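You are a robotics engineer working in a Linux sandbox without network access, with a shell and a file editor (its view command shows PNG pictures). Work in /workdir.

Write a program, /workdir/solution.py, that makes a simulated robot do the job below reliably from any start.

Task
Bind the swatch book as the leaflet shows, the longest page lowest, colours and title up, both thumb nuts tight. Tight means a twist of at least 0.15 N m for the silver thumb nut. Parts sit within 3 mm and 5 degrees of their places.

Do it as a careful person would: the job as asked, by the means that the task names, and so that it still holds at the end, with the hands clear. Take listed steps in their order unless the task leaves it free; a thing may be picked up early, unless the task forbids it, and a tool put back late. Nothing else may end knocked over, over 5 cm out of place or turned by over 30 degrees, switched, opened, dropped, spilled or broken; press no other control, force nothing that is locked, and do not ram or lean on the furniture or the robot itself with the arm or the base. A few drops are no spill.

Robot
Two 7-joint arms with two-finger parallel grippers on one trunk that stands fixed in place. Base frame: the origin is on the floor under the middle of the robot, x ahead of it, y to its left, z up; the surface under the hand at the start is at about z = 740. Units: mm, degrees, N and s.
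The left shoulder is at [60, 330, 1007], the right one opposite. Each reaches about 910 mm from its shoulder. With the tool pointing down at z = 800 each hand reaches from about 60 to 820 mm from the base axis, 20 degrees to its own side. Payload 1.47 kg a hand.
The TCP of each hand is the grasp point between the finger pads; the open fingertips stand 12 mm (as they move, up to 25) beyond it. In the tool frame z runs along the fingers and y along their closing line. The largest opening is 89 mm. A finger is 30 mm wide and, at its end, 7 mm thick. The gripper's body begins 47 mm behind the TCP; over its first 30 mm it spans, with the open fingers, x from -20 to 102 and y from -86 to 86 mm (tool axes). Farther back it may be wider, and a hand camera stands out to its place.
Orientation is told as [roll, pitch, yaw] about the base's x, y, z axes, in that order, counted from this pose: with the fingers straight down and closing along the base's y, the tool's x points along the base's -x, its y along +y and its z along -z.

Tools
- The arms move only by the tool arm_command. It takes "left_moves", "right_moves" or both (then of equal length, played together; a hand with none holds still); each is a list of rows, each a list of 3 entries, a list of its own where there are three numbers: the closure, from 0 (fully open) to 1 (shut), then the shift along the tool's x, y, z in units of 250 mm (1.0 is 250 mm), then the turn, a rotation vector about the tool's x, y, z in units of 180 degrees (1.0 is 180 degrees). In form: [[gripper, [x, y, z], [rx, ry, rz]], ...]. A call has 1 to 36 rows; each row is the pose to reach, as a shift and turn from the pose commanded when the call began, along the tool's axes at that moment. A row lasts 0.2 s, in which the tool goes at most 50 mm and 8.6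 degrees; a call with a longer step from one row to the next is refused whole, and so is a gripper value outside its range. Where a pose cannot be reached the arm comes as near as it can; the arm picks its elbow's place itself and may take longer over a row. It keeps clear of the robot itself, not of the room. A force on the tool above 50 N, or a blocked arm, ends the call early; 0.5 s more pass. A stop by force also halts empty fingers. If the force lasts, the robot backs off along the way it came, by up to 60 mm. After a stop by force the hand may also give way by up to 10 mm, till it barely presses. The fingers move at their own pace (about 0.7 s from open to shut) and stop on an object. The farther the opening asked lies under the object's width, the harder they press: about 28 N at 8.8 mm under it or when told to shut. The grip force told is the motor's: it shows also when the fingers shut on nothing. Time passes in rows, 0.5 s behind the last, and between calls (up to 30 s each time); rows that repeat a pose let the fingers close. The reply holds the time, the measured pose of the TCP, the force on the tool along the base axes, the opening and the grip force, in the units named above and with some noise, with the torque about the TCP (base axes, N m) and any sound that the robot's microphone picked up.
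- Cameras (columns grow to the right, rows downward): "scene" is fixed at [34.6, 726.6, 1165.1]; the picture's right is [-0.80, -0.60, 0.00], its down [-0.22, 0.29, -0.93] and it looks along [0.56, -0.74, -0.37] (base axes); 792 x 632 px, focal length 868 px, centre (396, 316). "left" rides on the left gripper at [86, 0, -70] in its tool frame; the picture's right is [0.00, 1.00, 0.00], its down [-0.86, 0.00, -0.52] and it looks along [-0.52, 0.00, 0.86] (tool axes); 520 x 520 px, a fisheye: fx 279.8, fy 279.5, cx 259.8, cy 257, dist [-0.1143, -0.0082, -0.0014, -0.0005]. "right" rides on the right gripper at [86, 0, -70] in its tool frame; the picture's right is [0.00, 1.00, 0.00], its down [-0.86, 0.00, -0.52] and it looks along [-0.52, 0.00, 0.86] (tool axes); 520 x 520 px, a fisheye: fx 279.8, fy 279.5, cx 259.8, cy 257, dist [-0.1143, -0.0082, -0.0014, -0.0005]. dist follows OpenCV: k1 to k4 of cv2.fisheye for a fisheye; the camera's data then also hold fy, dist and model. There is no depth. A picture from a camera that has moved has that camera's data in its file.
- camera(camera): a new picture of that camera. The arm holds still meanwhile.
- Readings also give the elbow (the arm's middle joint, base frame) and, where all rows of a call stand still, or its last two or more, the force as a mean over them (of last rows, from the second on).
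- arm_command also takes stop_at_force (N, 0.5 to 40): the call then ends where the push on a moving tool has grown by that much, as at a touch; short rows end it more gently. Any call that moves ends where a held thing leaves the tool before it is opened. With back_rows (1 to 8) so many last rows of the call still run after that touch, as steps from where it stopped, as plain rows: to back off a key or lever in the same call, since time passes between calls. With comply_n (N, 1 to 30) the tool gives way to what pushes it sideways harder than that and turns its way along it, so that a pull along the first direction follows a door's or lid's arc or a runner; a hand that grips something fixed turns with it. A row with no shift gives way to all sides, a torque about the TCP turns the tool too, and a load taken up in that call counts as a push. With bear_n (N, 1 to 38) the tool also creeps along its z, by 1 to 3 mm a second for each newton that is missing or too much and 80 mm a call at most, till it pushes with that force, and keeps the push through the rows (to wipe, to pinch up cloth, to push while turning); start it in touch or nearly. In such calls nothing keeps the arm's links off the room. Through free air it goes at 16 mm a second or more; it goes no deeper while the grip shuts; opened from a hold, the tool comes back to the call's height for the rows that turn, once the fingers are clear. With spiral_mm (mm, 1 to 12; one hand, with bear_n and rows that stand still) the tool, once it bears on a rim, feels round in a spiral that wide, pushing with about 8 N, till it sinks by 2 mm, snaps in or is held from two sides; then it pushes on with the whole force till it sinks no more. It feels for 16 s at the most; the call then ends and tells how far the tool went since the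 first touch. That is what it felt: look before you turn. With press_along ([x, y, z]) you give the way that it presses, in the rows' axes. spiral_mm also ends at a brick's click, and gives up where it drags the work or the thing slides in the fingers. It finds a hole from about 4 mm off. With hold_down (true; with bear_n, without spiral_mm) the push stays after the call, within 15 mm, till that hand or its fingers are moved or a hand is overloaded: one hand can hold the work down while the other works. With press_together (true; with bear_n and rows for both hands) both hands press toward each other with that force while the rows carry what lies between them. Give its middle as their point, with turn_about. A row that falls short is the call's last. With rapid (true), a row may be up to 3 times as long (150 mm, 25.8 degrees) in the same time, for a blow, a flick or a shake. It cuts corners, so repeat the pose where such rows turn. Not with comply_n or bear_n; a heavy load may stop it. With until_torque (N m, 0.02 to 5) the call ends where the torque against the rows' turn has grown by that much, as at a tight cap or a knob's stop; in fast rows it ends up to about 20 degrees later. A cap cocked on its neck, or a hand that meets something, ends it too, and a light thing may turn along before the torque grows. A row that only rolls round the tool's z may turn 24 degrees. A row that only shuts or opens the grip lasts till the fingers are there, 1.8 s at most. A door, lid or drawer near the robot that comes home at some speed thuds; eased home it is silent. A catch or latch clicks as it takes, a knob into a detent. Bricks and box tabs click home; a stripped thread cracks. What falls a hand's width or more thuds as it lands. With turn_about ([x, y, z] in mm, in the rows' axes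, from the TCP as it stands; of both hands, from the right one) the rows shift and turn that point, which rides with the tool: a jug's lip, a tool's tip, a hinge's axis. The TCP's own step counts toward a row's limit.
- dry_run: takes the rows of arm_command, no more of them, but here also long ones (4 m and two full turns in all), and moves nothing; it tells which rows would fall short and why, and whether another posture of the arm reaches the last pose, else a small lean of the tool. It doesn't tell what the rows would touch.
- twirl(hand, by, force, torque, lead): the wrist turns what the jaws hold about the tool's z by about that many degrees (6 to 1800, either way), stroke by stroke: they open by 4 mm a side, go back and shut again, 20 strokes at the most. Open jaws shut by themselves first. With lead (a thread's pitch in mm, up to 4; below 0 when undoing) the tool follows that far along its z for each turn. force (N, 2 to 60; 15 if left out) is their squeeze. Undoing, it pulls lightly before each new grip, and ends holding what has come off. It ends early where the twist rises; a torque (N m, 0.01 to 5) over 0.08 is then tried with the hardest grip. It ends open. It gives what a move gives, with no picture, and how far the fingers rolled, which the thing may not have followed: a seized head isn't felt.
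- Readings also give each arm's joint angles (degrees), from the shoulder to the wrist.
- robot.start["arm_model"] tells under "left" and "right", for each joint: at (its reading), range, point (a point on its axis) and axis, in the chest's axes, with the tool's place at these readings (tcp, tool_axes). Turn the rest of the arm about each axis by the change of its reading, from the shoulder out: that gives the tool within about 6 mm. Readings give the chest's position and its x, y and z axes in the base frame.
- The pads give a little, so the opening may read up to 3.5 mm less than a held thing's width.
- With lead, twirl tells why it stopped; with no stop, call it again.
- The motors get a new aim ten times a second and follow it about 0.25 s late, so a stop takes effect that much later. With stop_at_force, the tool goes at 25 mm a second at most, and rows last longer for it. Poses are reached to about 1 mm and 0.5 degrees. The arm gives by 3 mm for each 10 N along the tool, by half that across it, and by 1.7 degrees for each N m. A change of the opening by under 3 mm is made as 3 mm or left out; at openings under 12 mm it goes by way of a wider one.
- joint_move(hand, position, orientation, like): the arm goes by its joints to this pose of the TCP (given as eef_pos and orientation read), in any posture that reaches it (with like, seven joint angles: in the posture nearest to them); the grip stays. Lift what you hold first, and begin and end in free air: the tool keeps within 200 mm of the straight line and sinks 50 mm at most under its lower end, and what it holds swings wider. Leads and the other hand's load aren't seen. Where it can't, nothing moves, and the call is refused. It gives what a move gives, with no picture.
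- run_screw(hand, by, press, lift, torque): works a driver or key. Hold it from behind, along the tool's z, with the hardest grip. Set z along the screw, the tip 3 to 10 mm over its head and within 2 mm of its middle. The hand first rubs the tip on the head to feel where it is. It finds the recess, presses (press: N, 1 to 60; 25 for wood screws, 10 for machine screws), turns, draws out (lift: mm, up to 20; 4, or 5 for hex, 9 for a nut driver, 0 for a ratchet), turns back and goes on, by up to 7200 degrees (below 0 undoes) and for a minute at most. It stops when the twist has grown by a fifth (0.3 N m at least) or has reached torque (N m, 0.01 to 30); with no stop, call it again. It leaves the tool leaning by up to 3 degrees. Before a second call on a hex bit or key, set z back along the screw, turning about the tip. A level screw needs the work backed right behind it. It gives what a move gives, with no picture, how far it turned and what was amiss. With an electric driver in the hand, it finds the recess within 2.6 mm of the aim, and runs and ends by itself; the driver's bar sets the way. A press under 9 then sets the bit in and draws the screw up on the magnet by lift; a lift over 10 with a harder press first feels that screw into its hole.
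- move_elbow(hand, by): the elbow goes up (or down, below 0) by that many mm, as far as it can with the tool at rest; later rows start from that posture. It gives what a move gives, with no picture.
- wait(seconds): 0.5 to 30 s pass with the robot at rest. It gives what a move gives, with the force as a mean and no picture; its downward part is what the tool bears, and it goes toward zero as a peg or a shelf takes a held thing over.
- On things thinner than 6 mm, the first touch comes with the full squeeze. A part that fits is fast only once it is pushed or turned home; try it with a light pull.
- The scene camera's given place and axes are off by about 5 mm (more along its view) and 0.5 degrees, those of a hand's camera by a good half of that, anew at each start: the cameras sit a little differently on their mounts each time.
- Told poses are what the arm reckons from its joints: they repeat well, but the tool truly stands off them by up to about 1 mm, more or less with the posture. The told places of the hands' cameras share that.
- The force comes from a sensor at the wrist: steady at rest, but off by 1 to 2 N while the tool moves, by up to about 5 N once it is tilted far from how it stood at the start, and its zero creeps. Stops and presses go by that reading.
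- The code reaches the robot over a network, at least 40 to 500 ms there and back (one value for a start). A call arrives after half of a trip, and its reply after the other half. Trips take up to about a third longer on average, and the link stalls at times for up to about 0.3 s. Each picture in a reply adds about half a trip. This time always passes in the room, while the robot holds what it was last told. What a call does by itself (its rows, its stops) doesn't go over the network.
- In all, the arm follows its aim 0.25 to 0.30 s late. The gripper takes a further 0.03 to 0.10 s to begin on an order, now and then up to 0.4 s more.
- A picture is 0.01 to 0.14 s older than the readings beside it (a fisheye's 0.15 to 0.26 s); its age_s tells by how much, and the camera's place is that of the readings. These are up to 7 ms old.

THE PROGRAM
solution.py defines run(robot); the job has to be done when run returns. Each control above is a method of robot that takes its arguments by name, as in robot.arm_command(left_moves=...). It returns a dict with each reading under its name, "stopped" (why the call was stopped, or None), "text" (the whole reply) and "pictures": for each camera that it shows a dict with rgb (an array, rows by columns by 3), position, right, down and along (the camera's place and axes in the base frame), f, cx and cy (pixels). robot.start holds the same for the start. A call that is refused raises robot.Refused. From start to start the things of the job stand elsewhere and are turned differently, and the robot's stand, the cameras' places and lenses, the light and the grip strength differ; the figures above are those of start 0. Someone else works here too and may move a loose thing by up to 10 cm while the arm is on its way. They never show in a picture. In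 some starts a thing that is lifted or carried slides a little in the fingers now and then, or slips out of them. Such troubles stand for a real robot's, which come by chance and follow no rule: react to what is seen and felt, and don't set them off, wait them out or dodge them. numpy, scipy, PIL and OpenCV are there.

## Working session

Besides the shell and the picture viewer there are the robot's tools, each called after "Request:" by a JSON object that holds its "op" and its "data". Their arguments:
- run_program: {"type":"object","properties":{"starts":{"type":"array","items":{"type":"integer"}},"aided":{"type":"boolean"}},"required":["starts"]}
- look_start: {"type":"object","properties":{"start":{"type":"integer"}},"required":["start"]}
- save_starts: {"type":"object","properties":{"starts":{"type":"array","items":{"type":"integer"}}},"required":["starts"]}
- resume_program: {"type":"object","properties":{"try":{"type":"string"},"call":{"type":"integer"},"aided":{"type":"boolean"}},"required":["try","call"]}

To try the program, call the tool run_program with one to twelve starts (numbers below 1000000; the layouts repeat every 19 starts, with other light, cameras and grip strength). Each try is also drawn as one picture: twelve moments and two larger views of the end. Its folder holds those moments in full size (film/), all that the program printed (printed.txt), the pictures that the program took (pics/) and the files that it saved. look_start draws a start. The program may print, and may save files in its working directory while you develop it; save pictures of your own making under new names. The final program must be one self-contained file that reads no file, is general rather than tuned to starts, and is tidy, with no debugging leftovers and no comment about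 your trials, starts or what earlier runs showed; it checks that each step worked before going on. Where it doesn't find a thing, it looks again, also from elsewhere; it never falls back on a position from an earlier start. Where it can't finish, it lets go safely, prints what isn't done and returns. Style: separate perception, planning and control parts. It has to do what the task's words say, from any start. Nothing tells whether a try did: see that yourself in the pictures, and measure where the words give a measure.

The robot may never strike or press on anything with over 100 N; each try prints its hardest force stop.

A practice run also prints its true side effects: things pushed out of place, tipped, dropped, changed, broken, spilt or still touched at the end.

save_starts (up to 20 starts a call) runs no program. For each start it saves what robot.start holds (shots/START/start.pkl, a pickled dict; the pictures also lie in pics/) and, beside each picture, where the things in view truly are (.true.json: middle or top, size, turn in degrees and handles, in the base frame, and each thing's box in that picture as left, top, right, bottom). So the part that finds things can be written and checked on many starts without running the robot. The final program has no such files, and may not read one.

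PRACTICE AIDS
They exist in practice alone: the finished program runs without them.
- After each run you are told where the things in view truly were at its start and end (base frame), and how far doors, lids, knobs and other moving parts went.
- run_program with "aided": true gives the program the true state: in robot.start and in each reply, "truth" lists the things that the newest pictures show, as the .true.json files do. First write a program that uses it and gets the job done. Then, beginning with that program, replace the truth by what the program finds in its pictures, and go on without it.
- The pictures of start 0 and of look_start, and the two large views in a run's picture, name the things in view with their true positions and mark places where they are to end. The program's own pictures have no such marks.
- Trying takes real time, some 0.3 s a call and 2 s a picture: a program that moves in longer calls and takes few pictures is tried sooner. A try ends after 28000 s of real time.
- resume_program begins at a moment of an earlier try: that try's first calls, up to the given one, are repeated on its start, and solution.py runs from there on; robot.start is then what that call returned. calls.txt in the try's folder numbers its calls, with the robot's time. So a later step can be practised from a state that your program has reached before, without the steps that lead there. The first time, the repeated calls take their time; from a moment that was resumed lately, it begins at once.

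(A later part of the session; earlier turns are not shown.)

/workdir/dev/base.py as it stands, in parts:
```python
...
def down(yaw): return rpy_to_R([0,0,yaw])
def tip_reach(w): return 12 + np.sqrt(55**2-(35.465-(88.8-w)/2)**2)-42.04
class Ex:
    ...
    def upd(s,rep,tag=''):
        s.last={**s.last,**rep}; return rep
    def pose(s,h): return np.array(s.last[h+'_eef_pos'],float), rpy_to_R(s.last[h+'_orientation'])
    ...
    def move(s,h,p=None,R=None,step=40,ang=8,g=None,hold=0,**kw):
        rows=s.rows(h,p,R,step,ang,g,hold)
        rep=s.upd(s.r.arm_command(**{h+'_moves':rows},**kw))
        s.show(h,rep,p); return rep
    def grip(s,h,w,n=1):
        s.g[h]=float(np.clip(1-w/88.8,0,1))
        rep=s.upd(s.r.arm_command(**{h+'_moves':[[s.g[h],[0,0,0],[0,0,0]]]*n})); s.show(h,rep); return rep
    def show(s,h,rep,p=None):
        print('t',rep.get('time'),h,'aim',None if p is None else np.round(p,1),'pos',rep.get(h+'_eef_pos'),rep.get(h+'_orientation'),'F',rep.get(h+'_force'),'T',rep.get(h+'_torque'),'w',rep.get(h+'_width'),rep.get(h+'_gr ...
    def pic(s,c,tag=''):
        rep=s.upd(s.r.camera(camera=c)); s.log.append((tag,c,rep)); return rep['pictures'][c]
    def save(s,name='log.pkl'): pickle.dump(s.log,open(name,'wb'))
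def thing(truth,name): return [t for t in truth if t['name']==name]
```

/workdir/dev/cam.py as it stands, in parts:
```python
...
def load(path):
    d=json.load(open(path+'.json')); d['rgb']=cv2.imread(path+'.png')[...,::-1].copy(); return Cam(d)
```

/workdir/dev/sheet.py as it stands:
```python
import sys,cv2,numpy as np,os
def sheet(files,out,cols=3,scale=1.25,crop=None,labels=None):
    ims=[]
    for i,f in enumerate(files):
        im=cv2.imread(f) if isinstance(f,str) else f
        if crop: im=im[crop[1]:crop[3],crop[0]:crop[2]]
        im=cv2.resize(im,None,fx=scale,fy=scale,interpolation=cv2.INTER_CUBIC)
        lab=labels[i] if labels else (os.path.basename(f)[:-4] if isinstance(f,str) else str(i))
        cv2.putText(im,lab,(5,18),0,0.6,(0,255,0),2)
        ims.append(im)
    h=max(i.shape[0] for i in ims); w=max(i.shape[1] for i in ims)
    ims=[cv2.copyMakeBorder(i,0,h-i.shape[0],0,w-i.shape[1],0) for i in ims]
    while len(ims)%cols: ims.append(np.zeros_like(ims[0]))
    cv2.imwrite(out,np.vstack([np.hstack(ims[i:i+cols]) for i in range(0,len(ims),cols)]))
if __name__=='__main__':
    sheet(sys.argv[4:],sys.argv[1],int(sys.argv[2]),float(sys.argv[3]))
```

Request:
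{"op": "run_program", "data": {"starts": [0], "aided": true}}

```text
start 0: the program ran to its end; ended at 158 s after 106 calls; force stops 0; side effects: none; picture: runs/003_start0/film.png
truly, at the start (base frame, mm): blue swatch page middle [612.0, 275.0, 760.0], turned -80.0 degrees; teal swatch page middle [512.0, -142.0, 760.0], turned -85.0 degrees; orange swatch page middle [601.0, -130.0, 760.0], turned -81.0 degrees; pink swatch page middle [523.0, 263.0, 760.0], turned -84.0 degrees; black book cover middle [680.0, -119.0, 761.0], turned -83.0 degrees; silver thumb nut middle [671.0, 306.0, 755.0], turned -129.0 degrees; silver thumb nut middle [395.0, 175.0, 748.0], turned 153.0 degrees; swatch book back middle [576.0, 68.0, 763.0], turned -82.0 degrees; grey project board middle [569.0, 67.0, 749.0], turned -82.0 degrees
truly, at the end (base frame, mm): blue swatch page middle [579.0, 68.0, 755.0], turned -82.0 degrees; teal swatch page middle [583.0, 68.0, 758.0], turned -82.0 degrees; orange swatch page middle [587.0, 70.0, 761.0], turned -82.0 degrees; pink swatch page middle [591.0, 70.0, 764.0], turned -82.0 degrees; black book cover middle [595.0, 70.0, 768.0], turned -82.0 degrees; silver thumb nut middle [671.0, 306.0, 755.0], turned -129.0 degrees; silver thumb nut middle [394.0, 175.0, 748.0], turned 153.0 degrees; swatch book back middle [575.0, 68.0, 763.0], turned -82.0 degrees; grey project board middle [569.0, 67.0, 749.0], turned -82.0 degrees; swatch book leaflet middle [848.0, 92.0, 873.0], turned -82.0 degrees
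0], 'yaw': -82.0, 'tilt': 0, 'foot_top_z': [763.0, 766.0]}]
t 130.6 left aim [450 300 900] pos [451.1, 298.8, 900.7] [0.0, 0.1, 97.9] F [0.0, 0.1, -0.3] T [-0.01, 0.0, 0.02] w 42.8 0.1 stop None pics []
===== black book cover
t 133.7 right aim [ 680. -119.  850.] pos [679.7, -119.7, 850.8] [0.2, 0.3, -83.0] F [-0.2, 0.4, 0.0] T [-0.06, -0.03, -0.01] w 40.9 0.0 stop None pics []
t 135.4 right aim [ 680.  -119.   799.8] pos [679.3, -118.7, 800.2] [0.0, -0.3, -83.0] F [-0.2, 0.1, 0.1] T [-0.02, -0.04, 0.0] w 40.9 0.1 stop None pics []
t 137.3 right aim [ 680.  -119.   779.8] pos [680.0, -119.2, 779.2] [-0.3, 0.1, -83.0] F [-0.2, 0.1, 0.2] T [-0.03, -0.03, -0.01] w 40.9 0.1 stop None pics []
t 138.8 right aim None pos [679.9, -119.3, 779.3] [-0.3, 0.1, -83.0] F [-0.2, 0.0, 0.3] T [-0.02, -0.03, -0.01] w 26.9 25.6 stop None pics []
t 140.9 right aim [ 680.  -119.   824.8] pos [680.3, -118.5, 825.0] [-0.1, 0.1, -83.1] F [-0.3, -0.2, 0.1] T [0.02, -0.04, -0.01] w 26.9 24.9 stop None pics []
t 144.0 right aim [594.8  70.6 824.8] pos [594.6, 70.2, 823.6] [0.1, -0.2, -81.8] F [0.0, -0.1, 0.0] T [0.01, -0.01, 0.0] w 26.9 24.4 stop None pics []
t 145.6 right aim [594.8  70.6 802.8] pos [594.7, 71.0, 803.1] [0.1, -0.2, -81.8] F [-0.2, 0.0, 0.2] T [0.0, -0.02, 0.0] w 26.9 25.3 stop None pics []
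t 146.8 right aim [594.8  70.6 802.8] pos [595.0, 70.6, 803.1] [-0.2, 0.3, -82.3] F [-0.3, -0.3, 0.2] T [0.04, -0.04, -0.01] w 26.9 24.8 stop None pics []
t 151.0 right aim [594.8  70.6 786.8] pos [594.9, 70.9, 791.2] [0.1, -0.2, -82.3] F [0.0, -0.1, 0.8] T [0.04, 0.01, 0.0] w 26.9 24.2 stop stopped in row 16 (right hand): the force on the tool changed by as much as was asked; the commanded pose now lies on the row's line, as far along as the tool got pics []
[{'name': 'black book cover', 'centre': [595.0, 70.0, 773.0], 'size': [150.0, 27.0, 4.0], 'yaw': -82.0, 'tilt': 0, 'foot_top_z': [770.0, 775.0]}]
t 152.5 right aim None pos [594.9, 70.9, 791.1] [0.1, -0.2, -81.8] F [-0.4, 0.2, 0.1] T [-0.02, -0.05, 0.0] w 34.7 0.1 stop None pics []
t 154.1 right aim [594.9  70.9 841.1] pos [594.7, 70.3, 841.2] [0.2, -0.1, -82.3] F [-0.1, -0.1, 0.1] T [0.01, -0.02, -0.01] w 34.7 0.0 stop None pics []
[{'name': 'black book cover', 'centre': [595.0, 70.0, 768.0], 'size': [150.0, 27.0, 4.0], 'yaw': -82.0, 'tilt': 0, 'foot_top_z': [766.0, 770.0]}]
t 157.5 right aim [ 450 -300  900] pos [450.3, -300.7, 898.7] [-0.1, 0.2, -81.9] F [-0.3, 0.2, 0.0] T [-0.03, -0.04, 0.0] w 34.7 0.0 stop None pics []
```

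```bash
cd /workdir/runs/003_start0; grep -v '^\(left\|right\|chest\|time\)' printed.txt | sed 's/pics \[\]//; s/the force on the tool changed.*got//' | cut -c1-170 | head -44; ls pics | grep png | tr '\n' ' '
```

```text
t 2.3 right aim [ 400 -400 1000] pos [400.2, -400.0, 1000.0] [0.1, 0.0, 0.0] F [-0.2, 0.3, 0.7] T [-0.04, -0.03, -0.01] w 88.8 0.1 stop None 
t 5.8 left aim [576.  68. 860.] pos [576.2, 68.2, 859.9] [0.3, -0.1, 97.9] F [-0.2, 0.1, 0.1] T [-0.02, -0.02, 0.0] w 0.0 22.9 stop None 
t 7.1 left aim [566.1  66.6 785. ] pos [566.4, 66.3, 785.4] [-0.4, 0.2, 98.3] F [0.0, 0.1, -0.3] T [-0.02, 0.0, 0.01] w 0.0 22.9 stop None 
t 10.3 left aim [566.1  66.6 770. ] pos [565.9, 66.6, 778.2] [-0.1, -0.2, 97.8] F [-0.1, 0.4, 0.4] T [-0.05, 0.02, 0.01] w 0.0 22.4 stop stopped in row 10 (left hand):  
stopped in row 10 (left hand): 
t 11.6 left aim None pos [566.0, 66.6, 778.2] [-0.2, -0.2, 97.8] F [0.0, 0.2, 0.3] T [-0.03, 0.02, 0.01] w 0.0 22.4 stop None 
t 12.6 left aim [566.1  66.6 790. ] pos [566.0, 65.9, 789.7] [0.1, 0.2, 98.3] F [-0.1, 0.0, -0.4] T [-0.01, -0.01, 0.02] w 0.0 22.8 stop None 
t 13.9 left aim [516.6  59.6 790. ] pos [516.7, 60.3, 789.6] [0.1, 0.2, 97.9] F [0.0, 0.1, -0.3] T [-0.04, 0.0, 0.02] w 0.0 22.1 stop None 
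t 18.8 left aim [516.6  59.6 765. ] pos [517.0, 59.5, 772.2] [0.1, 0.1, 97.7] F [-0.2, 0.3, 0.0] T [-0.05, -0.01, 0.01] w 0.0 22.6 stop stopped in row 21 (left hand):  
t 20.1 left aim None pos [517.1, 59.6, 772.2] [0.1, 0.2, 97.7] F [-0.1, 0.3, 0.0] T [-0.04, 0.0, 0.01] w 0.0 23.0 stop None 
t 21.4 left aim [516.6  59.6 860. ] pos [516.6, 59.5, 860.1] [-0.3, -0.4, 98.2] F [-0.1, 0.1, -0.4] T [-0.02, -0.01, 0.0] w 0.0 22.9 stop None 
===== blue swatch page
t 23.4 left aim [612. 275. 850.] pos [611.3, 274.7, 848.9] [0.2, 0.1, 99.9] F [0.1, 0.0, -0.1] T [-0.01, 0.01, 0.01] w 73.1 0.0 stop None 
t 25.1 left aim [612. 275. 796.] pos [612.1, 276.0, 796.8] [0.1, 0.0, 100.1] F [0.0, 0.2, -0.1] T [-0.03, 0.01, 0.02] w 73.1 0.1 stop None 
t 27.1 left aim [612. 275. 776.] pos [611.9, 274.6, 776.1] [0.1, 0.0, 100.0] F [-0.2, 0.2, 0.0] T [-0.03, -0.03, 0.01] w 73.1 0.0 stop None 
t 28.4 left aim None pos [612.0, 274.6, 776.4] [0.1, 0.0, 100.0] F [0.0, 0.3, 0.5] T [-0.05, 0.0, 0.0] w 58.8 23.9 stop None 
t 30.2 left aim [612. 275. 821.] pos [611.2, 274.6, 820.2] [0.1, 0.0, 100.0] F [-0.1, 0.2, -0.5] T [-0.03, -0.01, 0.02] w 58.8 24.7 stop None 
t 33.3 left aim [579.   68.4 821. ] pos [579.1, 68.4, 820.7] [-0.1, -0.1, 98.0] F [-0.1, 0.0, -0.5] T [0.0, -0.01, 0.01] w 58.8 24.2 stop None 
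t 34.9 left aim [579.   68.4 799. ] pos [579.2, 68.4, 798.8] [-0.1, -0.1, 98.0] F [0.0, 0.1, -0.2] T [-0.01, 0.0, 0.01] w 58.8 24.4 stop None 
t 36.0 left aim [579.   68.4 799. ] pos [579.3, 68.5, 798.9] [-0.1, -0.1, 98.0] F [0.1, 0.0, -0.2] T [0.0, 0.02, 0.01] w 58.8 24.0 stop None 
t 42.6 left aim [579.   68.4 771. ] pos [579.4, 67.9, 775.6] [0.0, -0.1, 98.0] F [0.0, 0.1, 0.5] T [-0.01, 0.0, 0.01] w 58.8 24.8 stop stopped in row 27 (left hand):  
[{'name': 'blue swatch page', 'centre': [580.0, 68.0, 760.0], 'size': [150.0, 59.0, 3.0], 'yaw': -82.0, 'tilt': 0, 'foot_top_z': [758.0, 761.0]}]
t 44.1 left aim None pos [579.4, 67.9, 775.6] [0.0, -0.1, 98.0] F [0.0, -0.1, 0.1] T [0.01, 0.0, 0.01] w 67.5 0.1 stop None 
t 45.7 left aim [579.4  67.9 825.6] pos [579.1, 68.5, 825.2] [-0.2, 0.2, 97.9] F [0.2, 0.1, 0.3] T [-0.02, 0.02, 0.0] w 67.5 0.1 stop None 
[{'name': 'blue swatch page', 'centre': [580.0, 68.0, 755.0], 'size': [150.0, 59.0, 3.0], 'yaw': -82.0, 'tilt': 0, 'foot_top_z': [754.0, 757.0]}]
t 48.2 left aim [450 300 900] pos [448.1, 299.5, 899.9] [-0.3, 0.4, 97.8] F [-0.4, 0.0, -0.1] T [0.0, -0.02, 0.01] w 68.0 0.0 stop None 
===== teal swatch page
t 51.1 right aim [ 512. -142.  850.] pos [512.6, -141.8, 850.0] [0.0, 0.1, -85.2] F [0.1, 0.3, 0.1] T [-0.05, 0.0, -0.01] w 64.7 0.1 stop None 
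t 52.9 right aim [ 512.  -142.   797.4] pos [511.9, -142.6, 797.2] [0.0, 0.2, -85.0] F [-0.4, -0.2, 0.2] T [0.01, -0.05, -0.01] w 64.7 0.1 stop None 
t 54.6 right aim [ 512.  -142.   777.4] pos [511.2, -141.7, 777.5] [-0.1, -0.5, -85.0] F [0.1, 0.2, 0.2] T [-0.04, 0.01, -0.01] w 64.7 0.1 stop None 
t 55.7 right aim None pos [511.2, -141.7, 777.8] [-0.1, -0.5, -85.0] F [0.0, 0.1, 0.4] T [-0.01, 0.02, -0.01] w 50.7 24.5 stop None 
t 57.4 right aim [ 512.  -142.   822.4] pos [512.0, -142.2, 821.8] [0.0, 0.2, -84.9] F [-0.2, -0.1, -0.1] T [0.01, -0.02, -0.01] w 50.7 24.2 stop None 
t 60.5 right aim [582.9  69.  822.4] pos [582.5, 68.8, 823.0] [0.2, 0.2, -81.9] F [0.0, 0.0, 0.1] T [0.0, 0.0, -0.01] w 50.7 24.1 stop None 
t 62.2 right aim [582.9  69.  800.4] pos [582.8, 69.1, 800.2] [-0.2, 0.0, -81.9] F [0.0, -0.1, 0.0] T [0.01, 0.0, -0.01] w 50.7 25.0 stop None 
t 63.4 right aim [582.9  69.  800.4] pos [583.0, 69.2, 800.6] [-0.2, 0.0, -81.9] F [0.2, -0.1, -0.1] T [0.01, 0.02, -0.01] w 50.7 24.4 stop None 
t 69.3 right aim [582.9  69.  775.4] pos [583.6, 69.0, 780.2] [0.0, -0.4, -81.9] F [0.2, -0.1, 0.7] T [0.0, 0.04, 0.0] w 50.7 24.7 stop stopped in row 24 (right hand):  
[{'name': 'teal swatch page', 'centre': [584.0, 68.0, 763.0], 'size': [150.0, 51.0, 3.0], 'yaw': -82.0, 'tilt': 0, 'foot_top_z': [761.0, 765.0]}]
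t 70.8 right aim None pos [583.4, 69.0, 780.2] [0.5, -0.2, -81.9] F [0.1, -0.1, 0.0] T [0.02, 0.0, -0.01] w 58.8 0.1 stop None 
t 72.3 right aim [583.4  69.  830.2] pos [582.9, 68.7, 829.7] [-0.3, 0.0, -82.4] F [-0.1, 0.0, 0.0] T [-0.02, -0.02, -0.01] w 58.8 0.0 stop None 
[{'name': 'teal swatch page', 'centre': [584.0, 69.0, 758.0], 'size': [150.0, 51.0, 3.0], 'yaw': -82.0, 'tilt': 0, 'foot_top_z': [757.0, 760.0]}]
t 76.3 right aim [ 450 -300  900] pos [452.1, -299.4, 900.1] [0.1, 0.1, -81.8] F [-0.5, 0.2, 0.3] T [-0.03, -0.07, -0.01] w 58.8 0.0 stop None 
===== orange swatch page
t 79.0 right aim [ 601. -130.  850.] pos [601.0, -132.1, 850.5] [0.2, -0.1, -81.0] F [-0.1, 0.0, 0.0] T [-0.01, -0.02, -0.01] w 58.8 0.0 stop None 
t 80.8 right aim [ 601.  -130.   798.5] pos [600.6, -129.2, 798.2] [-0.3, 0.1, -81.0] F [0.1, 0.0, 0.0] T [0.0, 0.01, -0.01] w 58.8 0.0 stop None 
000_left.png 000_right.png 000_scene.png 005_left.png 016_left.png 019_left.png 022_left.png 025_left.png 030_left.png 033_left.png 036_left.png 040_right.png 042_right.png 046_right.png 048_right.png 053_right.png 056_right.png 059_right.png 063_right.png 065_right.png 069_right.png 071_right.png 076_right.png 079_right.png 082_right.png 086_left.png 088_left.png 092_left.png 094_left.png 099_left.png 101_left.png 105_left.png 109_right.png 111_right.png 114_right.png 117_right.png 121_right.png 124_right.png 127_right.png 
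```

```bash
cd /workdir; python3 -c "
import sys,pickle; sys.path.insert(0,'dev')
from sheet import *
L=pickle.load(open('runs/003_start0/log.pkl','rb'))
sel=[l for l in L if l[0].startswith(('blue','black')) and not l[0].endswith('above')]
sheet([l[2]['pictures'][l[1]]['rgb'][...,::-1].copy() for l in sel],'v/a.png',4,0.96,labels=[l[0] for l in sel])
"
```

```text
(no output)
```

View /workdir/v/a.png

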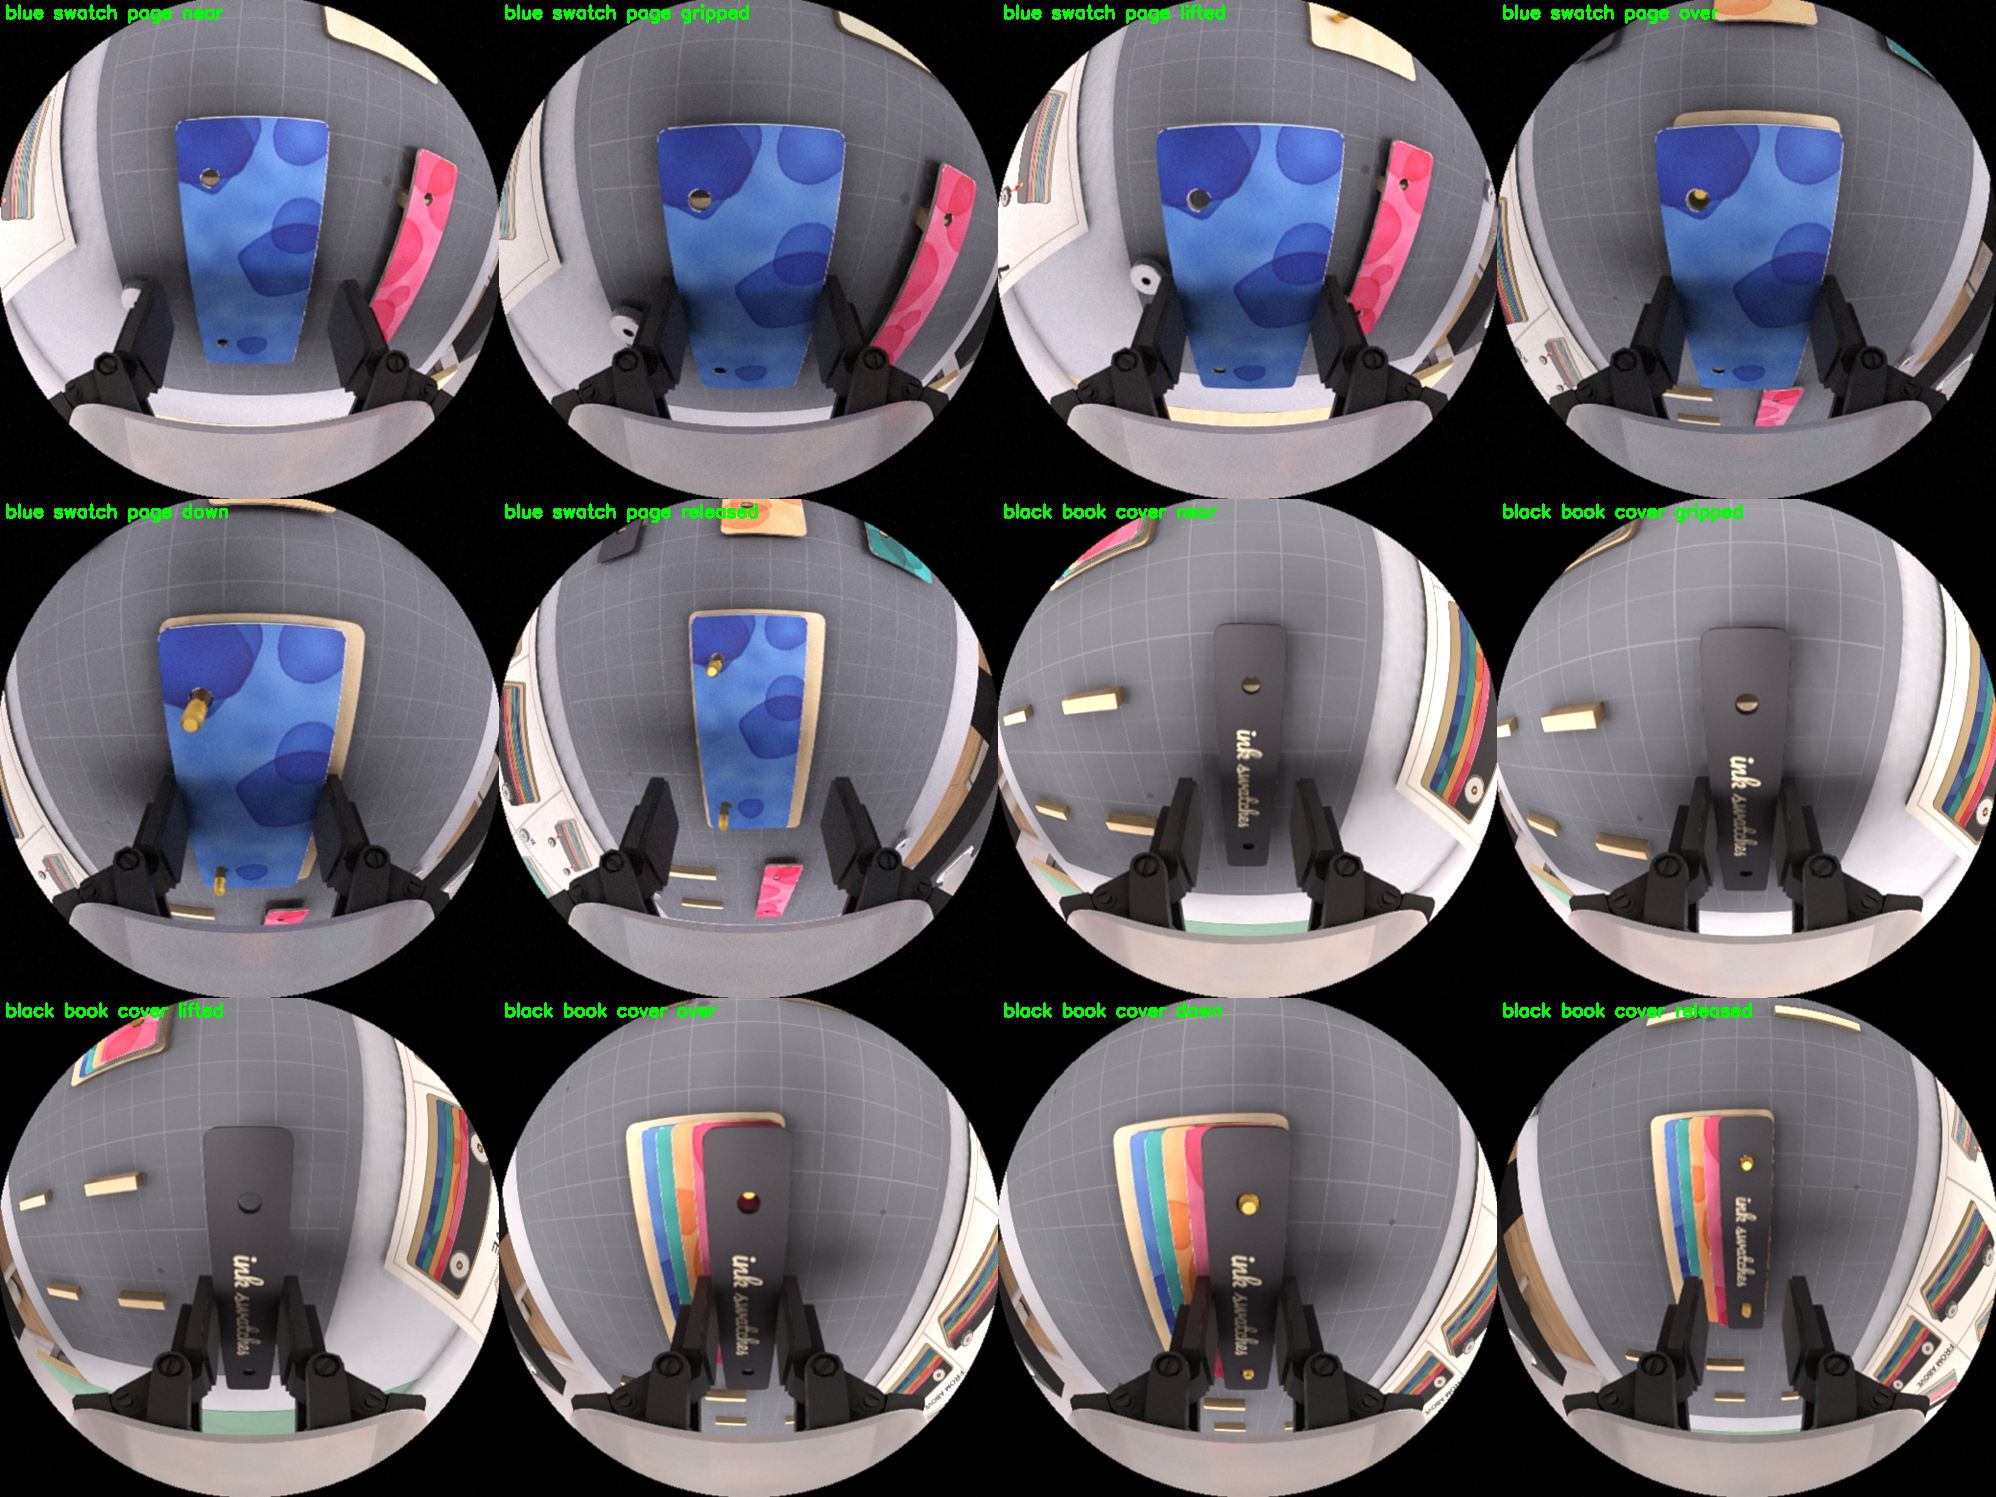

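```bash
cd /workdir && cat > dev/e3.py <<'EOF'
def axes(yaw):
    u=np.array([np.cos(np.radians(yaw)),np.sin(np.radians(yaw)),0]); return u,np.array([u[1],-u[0],0])
def brief(r):
    print('   TEXT:',' | '.join(l for l in r['text'].split('\n') if not l.startswith(('left_','right_','chest','time'))))
    print('   ',[(t['name'][-8:],t['centre'],t['yaw'],t['tilt']) for t in r.get('truth',[]) if 'nut' in t['name'] or 'back' in t['name']])
def run(robot):
    e=Ex(robot)
    cb=np.array([575.6,67.8,0]); yb=98
    u,n=axes(yb); Z=np.array([0,0,1.]); h='left'
    def goto(h,p,R,**k): e.move(h,p,R,hold=1,**k)
    c=np.array([671,306,0.]); R=down(yb); zg=748+3+tip_reach(24)
    e.move(h,c+Z*850,R,g=1-44/88.8)
    e.pic(h,'above')
    goto(h,c+Z*(zg+20),R); e.pic(h,'near')
    goto(h,c+Z*zg,R,step=10); e.grip(h,14); e.pic(h,'gripped')
    e.move(h,c+Z*(zg+50),R,step=15); e.pic(h,'lifted')
    tgt=cb+n*19.5+u*50
    goto(h,tgt+Z*(zg+50),R,step=25)
    goto(h,tgt+Z*(zg+34),R,step=10); goto(h,tgt+Z*(zg+34),R,step=10); e.pic(h,'over')
    r=e.move(h,tgt+Z*(zg+20),R,step=1,stop_at_force=3); brief(r)
    e.pic(h,'touch'); brief(e.last)
    for k in range(4):
        r=e.upd(robot.twirl(hand=h,by=360 if k==0 else 1800,force=15,torque=0.2,lead=1.0)); e.show(h,r); brief(r); print(r.keys()); print(r['left_joint angles'])
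        e.pic(h,'twirl%d'%k); brief(e.last)
    p,R=e.pose(h)
    e.grip(h,44)
    e.move(h,p+Z*60,R); e.pic(h,'end'); brief(e.last)
    e.save()
EOF
cat dev/base.py dev/e3.py > solution.py
```

```text
(no output)
```

Request:
{"op": "resume_program", "data": {"try": "runs/003_start0", "call": 106, "aided": true}}

```text
start 0: the program ran to its end; ended at 345 s after 26 calls; force stops 0; side effects: none; picture: runs/004_start0/film.png
truly, at the start (base frame, mm): blue swatch page middle [612.0, 275.0, 760.0], turned -80.0 degrees; teal swatch page middle [512.0, -142.0, 760.0], turned -85.0 degrees; orange swatch page middle [601.0, -130.0, 760.0], turned -81.0 degrees; pink swatch page middle [523.0, 263.0, 760.0], turned -84.0 degrees; black book cover middle [680.0, -119.0, 761.0], turned -83.0 degrees; silver thumb nut middle [671.0, 306.0, 755.0], turned -129.0 degrees; silver thumb nut middle [395.0, 175.0, 748.0], turned 153.0 degrees; swatch book back middle [576.0, 68.0, 763.0], turned -82.0 degrees; grey project board middle [569.0, 67.0, 749.0], turned -82.0 degrees
truly, at the end (base frame, mm): blue swatch page middle [547.0, 153.0, 755.0], turned 158.0 degrees; teal swatch page middle [546.0, 149.0, 758.0], turned 158.0 degrees; orange swatch page middle [545.0, 145.0, 761.0], turned 158.0 degrees; pink swatch page middle [543.0, 141.0, 764.0], turned 158.0 degrees; black book cover middle [541.0, 137.0, 768.0], turned 159.0 degrees; silver thumb nut middle [588.0, 118.0, 777.0], turned 93.0 degrees; silver thumb nut middle [394.0, 175.0, 748.0], turned 153.0 degrees; swatch book back middle [549.0, 156.0, 763.0], turned 159.0 degrees; grey project board middle [569.0, 67.0, 749.0], turned -82.0 degrees; swatch book leaflet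 middle [848.0, 92.0, 873.0], turned -82.0 degrees
e twist at the wrist rose to the torque asked for pics []
   TEXT: fingers rolled: 850.0 | strokes: 7 | stopped: the twist at the wrist rose to the torque asked for
    [('humb nut', [590.0, 120.0, 777.0], 103.0, 0), ('humb nut', [394.0, 175.0, 748.0], 153.0, 11), ('ook back', [550.0, 157.0, 763.0], 160.0, 0)]
dict_keys(['stopped', 'text', 'time', 'left_eef_pos', 'left_orientation', 'left_force', 'left_mean force', 'left_torque', 'left_width', 'left_gripper_force', 'left_joint angles', 'left_elbow', 'right_eef_pos', 'right_orientation', 'right_force', 'right_mean force', 'right_torque', 'right_width', 'right_gripper_force', 'right_joint angles', 'right_elbow', 'chest position', 'chest axes', 'fingers rolled', 'strokes', 'truth', 'pictures'])
[146.3, -66.2, -103.6, 99.6, -68.7, 73.6, -93.6]
   TEXT: taken
    [('humb nut', [590.0, 120.0, 777.0], 103.0, 0), ('humb nut', [394.0, 175.0, 748.0], 153.0, 11), ('ook back', [550.0, 157.0, 763.0], 160.0, 0)]
t 341.8 left aim None pos [588.3, 118.3, 800.1] [-0.2, -0.7, 13.8] F [0.0, 0.5, -0.1] T [-0.08, 0.01, 0.01] w 35.6 0.0 stop the twist at the wrist rose to the torque asked for pics []
   TEXT: fingers rolled: 8.0 | strokes: 2 | stopped: the twist at the wrist rose to the torque asked for
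    [('humb nut', [588.0, 118.0, 777.0], 93.0, 0), ('humb nut', [394.0, 175.0, 748.0], 153.0, 11), ('ook back', [549.0, 156.0, 763.0], 159.0, 0)]
dict_keys(['stopped', 'text', 'time', 'left_eef_pos', 'left_orientation', 'left_force', 'left_mean force', 'left_torque', 'left_width', 'left_gripper_force', 'left_joint angles', 'left_elbow', 'right_eef_pos', 'right_orientation', 'right_force', 'right_mean force', 'right_torque', 'right_width', 'right_gripper_force', 'right_joint angles', 'right_elbow', 'chest position', 'chest axes', 'fingers rolled', 'strokes', 'truth', 'pictures'])
[146.1, -67.2, -102.7, 99.5, -69.4, 74.3, -106.0]
   TEXT: taken
    [('humb nut', [588.0, 118.0, 777.0], 93.0, 0), ('humb nut', [394.0, 175.0, 748.0], 153.0, 11), ('ook back', [549.0, 156.0, 763.0], 159.0, 0)]
t 343.5 left aim None pos [588.3, 118.3, 800.1] [-0.2, -0.7, 13.8] F [0.0, 0.5, -0.1] T [-0.07, 0.0, 0.01] w 43.7 0.0 stop None pics []
t 344.7 left aim [588.3 118.3 860.1] pos [588.2, 118.1, 859.9] [-0.2, -0.7, 13.8] F [-0.1, 0.6, -0.4] T [-0.09, -0.03, 0.01] w 43.7 0.0 stop None pics []
   TEXT: taken
    [('humb nut', [588.0, 118.0, 777.0], 93.0, 0), ('humb nut', [394.0, 175.0, 748.0], 153.0, 11), ('ook back', [549.0, 156.0, 763.0], 159.0, 0)]
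```

```bash
cd /workdir/runs/004_start0; grep -v '^\(dict_keys\)' printed.txt | sed 's/pics \[\]//; s/the force on the tool changed.*got//' | cut -c1-200 | sed -n 8,32p; cd /workdir;  python3 -c "
import sys,pickle; sys.path.insert(0,'dev')
from sheet import *
L=pickle.load(open('runs/004_start0/log.pkl','rb'))
sel=[l for l in L if l[0] in ('near','gripped','lifted','over','touch','twirl0','twirl1','end')]
sheet([l[2]['pictures'][l[1]]['rgb'][...,::-1].copy() for l in sel],'v/a.png',4,1.6,crop=(110,170,410,470),labels=[l[0] for l in sel])
"
```

```text
t 173.3 left aim [588.  120.  809.9] pos [588.2, 119.5, 810.8] [-0.2, 0.1, 97.9] F [-0.2, 0.3, -0.6] T [-0.05, -0.02, 0.0] w 23.2 23.9 stop None 
t 176.1 left aim [588.  120.  795.9] pos [588.2, 119.8, 804.0] [0.4, -0.1, 97.9] F [-0.1, 0.3, 0.1] T [-0.03, -0.05, -0.02] w 23.2 24.7 stop stopped in row 9 (left hand):  
   TEXT: left joints allow a turn about the tool's z of: [150.0, -220.0] | stopped in row 9 (left hand): 
    [('humb nut', [588.0, 121.0, 783.0], -130.0, 1), ('humb nut', [394.0, 175.0, 748.0], 153.0, 12), ('ook back', [575.0, 68.0, 764.0], -82.0, 1)]
   TEXT: taken
    [('humb nut', [588.0, 121.0, 783.0], -130.0, 1), ('humb nut', [394.0, 175.0, 748.0], 153.0, 12), ('ook back', [575.0, 68.0, 764.0], -82.0, 1)]
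t 203.5 left aim None pos [588.7, 119.1, 803.5] [0.5, -0.3, 97.7] F [0.0, 0.3, -0.2] T [-0.04, 0.0, 0.01] w 35.6 0.0 stop None 
   TEXT: fingers rolled: 360.0 | strokes: 4
    [('humb nut', [589.0, 121.0, 782.0], -130.0, 0), ('humb nut', [394.0, 175.0, 748.0], 153.0, 12), ('ook back', [539.0, 99.0, 763.0], -133.0, 0)]
[150.2, -56.6, -112.6, 99.1, -57.1, 66.7, -27.1]
   TEXT: taken
    [('humb nut', [589.0, 121.0, 782.0], -130.0, 0), ('humb nut', [394.0, 175.0, 748.0], 153.0, 12), ('ook back', [539.0, 99.0, 763.0], -133.0, 0)]
t 264.1 left aim None pos [590.4, 119.2, 801.2] [0.8, 0.2, -32.0] F [-0.3, 0.2, -0.2] T [-0.03, -0.04, 0.0] w 35.6 0.1 stop None 
   TEXT: fingers rolled: 1030.0 | strokes: 7
    [('humb nut', [590.0, 120.0, 779.0], -78.0, 0), ('humb nut', [394.0, 175.0, 748.0], 153.0, 11), ('ook back', [551.0, 158.0, 763.0], 158.0, 0)]
[146.1, -71.1, -99.4, 98.0, -72.9, 79.1, -151.2]
   TEXT: taken
    [('humb nut', [590.0, 120.0, 779.0], -78.0, 0), ('humb nut', [394.0, 175.0, 748.0], 153.0, 11), ('ook back', [551.0, 158.0, 763.0], 158.0, 0)]
t 329.6 left aim None pos [588.9, 119.4, 799.9] [-0.2, -0.9, 26.4] F [-0.1, 0.2, 0.1] T [-0.03, -0.01, 0.01] w 35.6 0.2 stop the twist at the wrist rose to the torque asked for 
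   TEXT: fingers rolled: 850.0 | strokes: 7 | stopped: the twist at the wrist rose to the torque asked for
    [('humb nut', [590.0, 120.0, 777.0], 103.0, 0), ('humb nut', [394.0, 175.0, 748.0], 153.0, 11), ('ook back', [550.0, 157.0, 763.0], 160.0, 0)]
[146.3, -66.2, -103.6, 99.6, -68.7, 73.6, -93.6]
   TEXT: taken
    [('humb nut', [590.0, 120.0, 777.0], 103.0, 0), ('humb nut', [394.0, 175.0, 748.0], 153.0, 11), ('ook back', [550.0, 157.0, 763.0], 160.0, 0)]
t 341.8 left aim None pos [588.3, 118.3, 800.1] [-0.2, -0.7, 13.8] F [0.0, 0.5, -0.1] T [-0.08, 0.01, 0.01] w 35.6 0.0 stop the twist at the wrist rose to the torque asked for 
```

View /workdir/v/a.png

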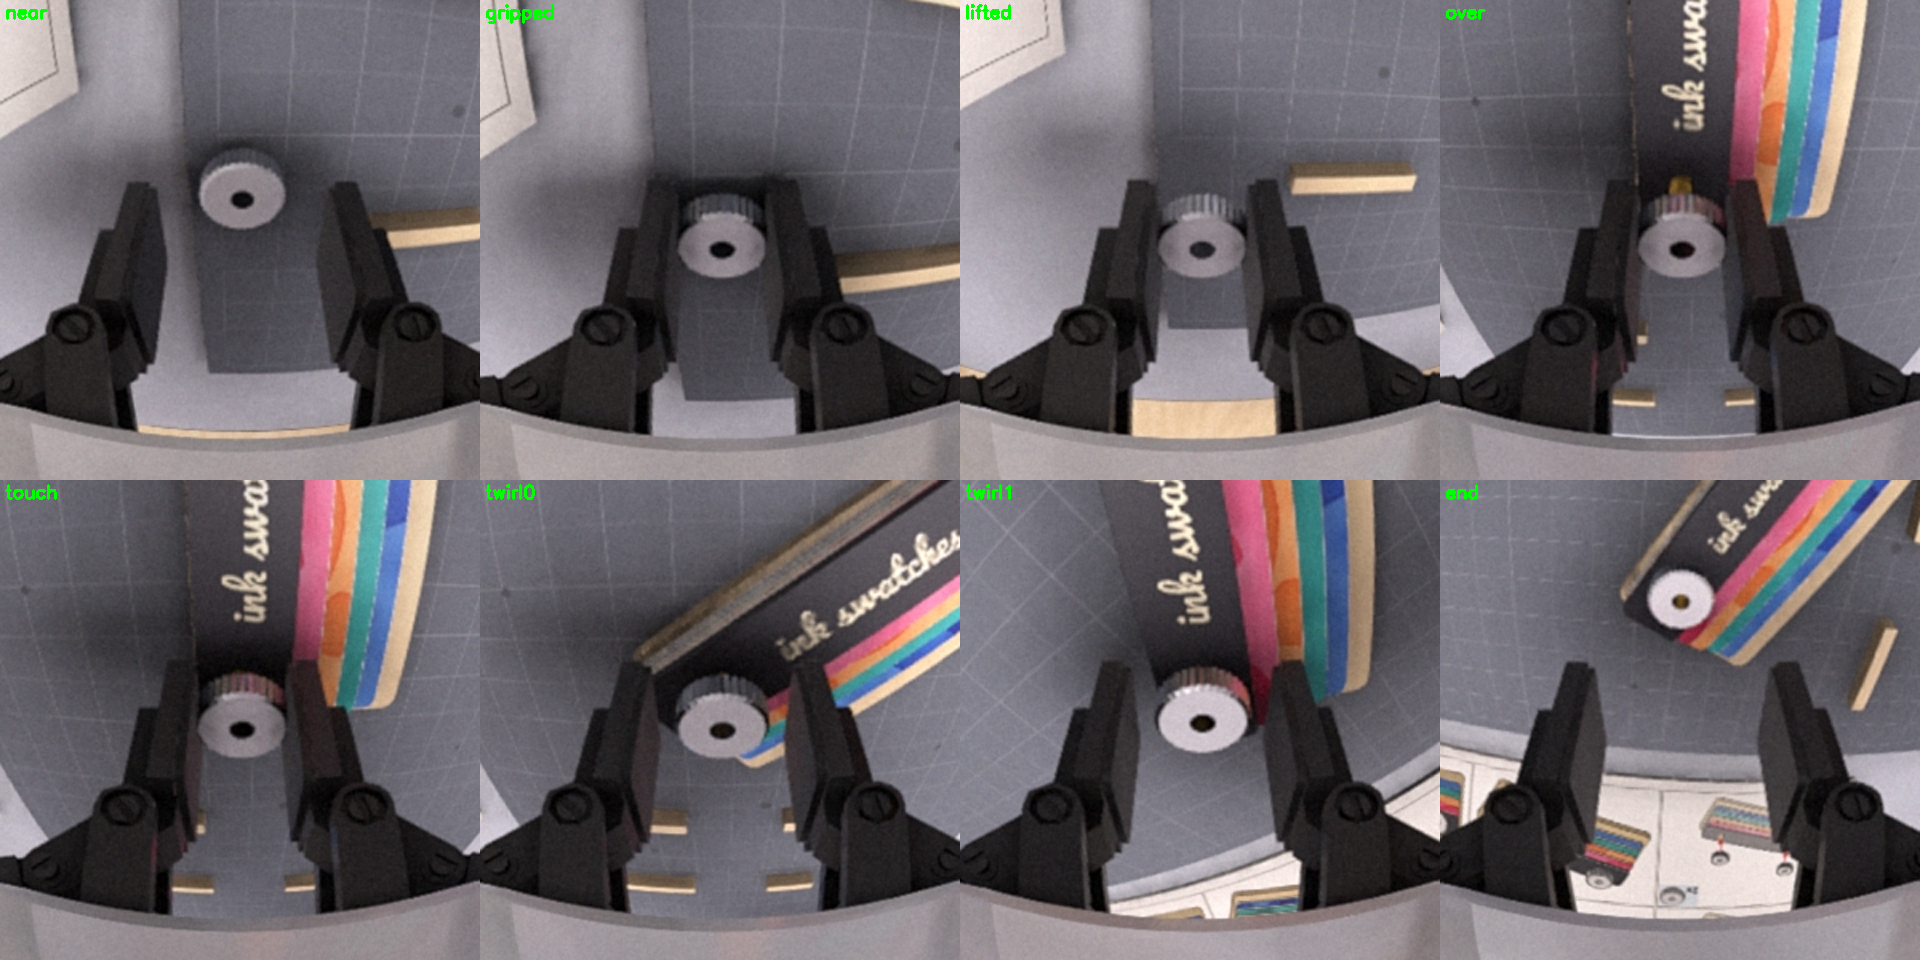

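```bash
cd /workdir && cat > dev/e4.py <<'EOF'
Z=np.array([0,0,1.])
SH={'left':np.array([60,330,1007.]),'right':np.array([60,-330,1007.])}
def stretch(h,p,R):
    z=R[:,2]; v=SH[h]-(p-247*z); a=v@z
    return np.hypot(a,np.linalg.norm(v-a*z)-76)
def reachable(h,p,R):
    d=p-SH[h]; ax=np.cross(d,Z); ax/=np.linalg.norm(ax)
    for lean in range(0,40,2):
        R2=Rot.from_rotvec(ax*lean,degrees=True).as_matrix()@R
        if stretch(h,p,R2)<632: break
    return R2
def run(robot):
    e=Ex(robot); T=robot.start['truth']
    def go(h,p,yaw,**k):
        p=np.array(p,float); e.move(h,p,reachable(h,p,down(yaw)),hold=2,**k)
    go('left',[450,190,980],0); go('right',[450,-190,980],0)
    e.pic('left','survey'); e.pic('right','survey'); e.pic('scene','survey')
    T=T+e.last['truth']
    bl=thing(T,'blue swatch page')[0]; th=bl['yaw']+88
    n=np.array([np.cos(np.radians(th)),np.sin(np.radians(th)),0]); u=np.array([-n[1],n[0],0])
    cb=np.array(bl['centre'])-7*n-210*u; cb[2]=754
    nuts=[t for t in robot.start['truth'] if 'nut' in t['name']]
    go('right',[400,-400,950],0)
    for h,sg,cal,others in [('left',1,'pink swatch page',['blue swatch page']),('right',-1,'teal swatch page',['orange swatch page','black book cover'])]:
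        t=thing(T,cal)[0]; c=np.array(t['centre']); c[2]=762; y0=t['yaw']+90
        go(h,c+Z*160,y0+sg*90); e.pic(h,'cal')
        for dy in (200,90,-10):
            go(h,c+Z*65,y0+sg*dy); e.pic(h,'cal')
        go(h,c+Z*35,y0+sg*90); e.pic(h,'cal')
        go(h,c+Z*33,y0+sg*90,g=1.0); e.grip(h,0)
        r=e.move(h,c+Z*18,None,step=1,stop_at_force=2.5); e.log.append(('touch',h,r))
        go(h,c+Z*70,y0+sg*90); e.grip(h,88.8)
        for name in others:
            t=thing(T,name)[0]; c=np.array(t['centre']); y0=t['yaw']+90
            go(h,c+Z*100+sg*u*50,y0+sg*90); e.pic(h,'high '+name)
            go(h,c+Z*50,y0+sg*90); e.pic(h,'low '+name)
            go(h,c+Z*90,y0+sg*90)
        go(h,cb+Z*90-n*60+sg*u*60,th+sg*90); e.pic(h,'book')
        for t in nuts:
            c=np.array(t['centre'])
            if (c-cb)@u*sg>0:
                go(h,c+Z*90+sg*u*60,th+sg*90); e.pic(h,'nut a')
                go(h,c+Z*70,th); e.pic(h,'nut b')
                go(h,c+Z*100,th)
        go(h,[400,400*sg,950],0)
    e.save()
EOF
cat dev/base.py dev/e4.py > solution.py
```

```text
(no output)
```

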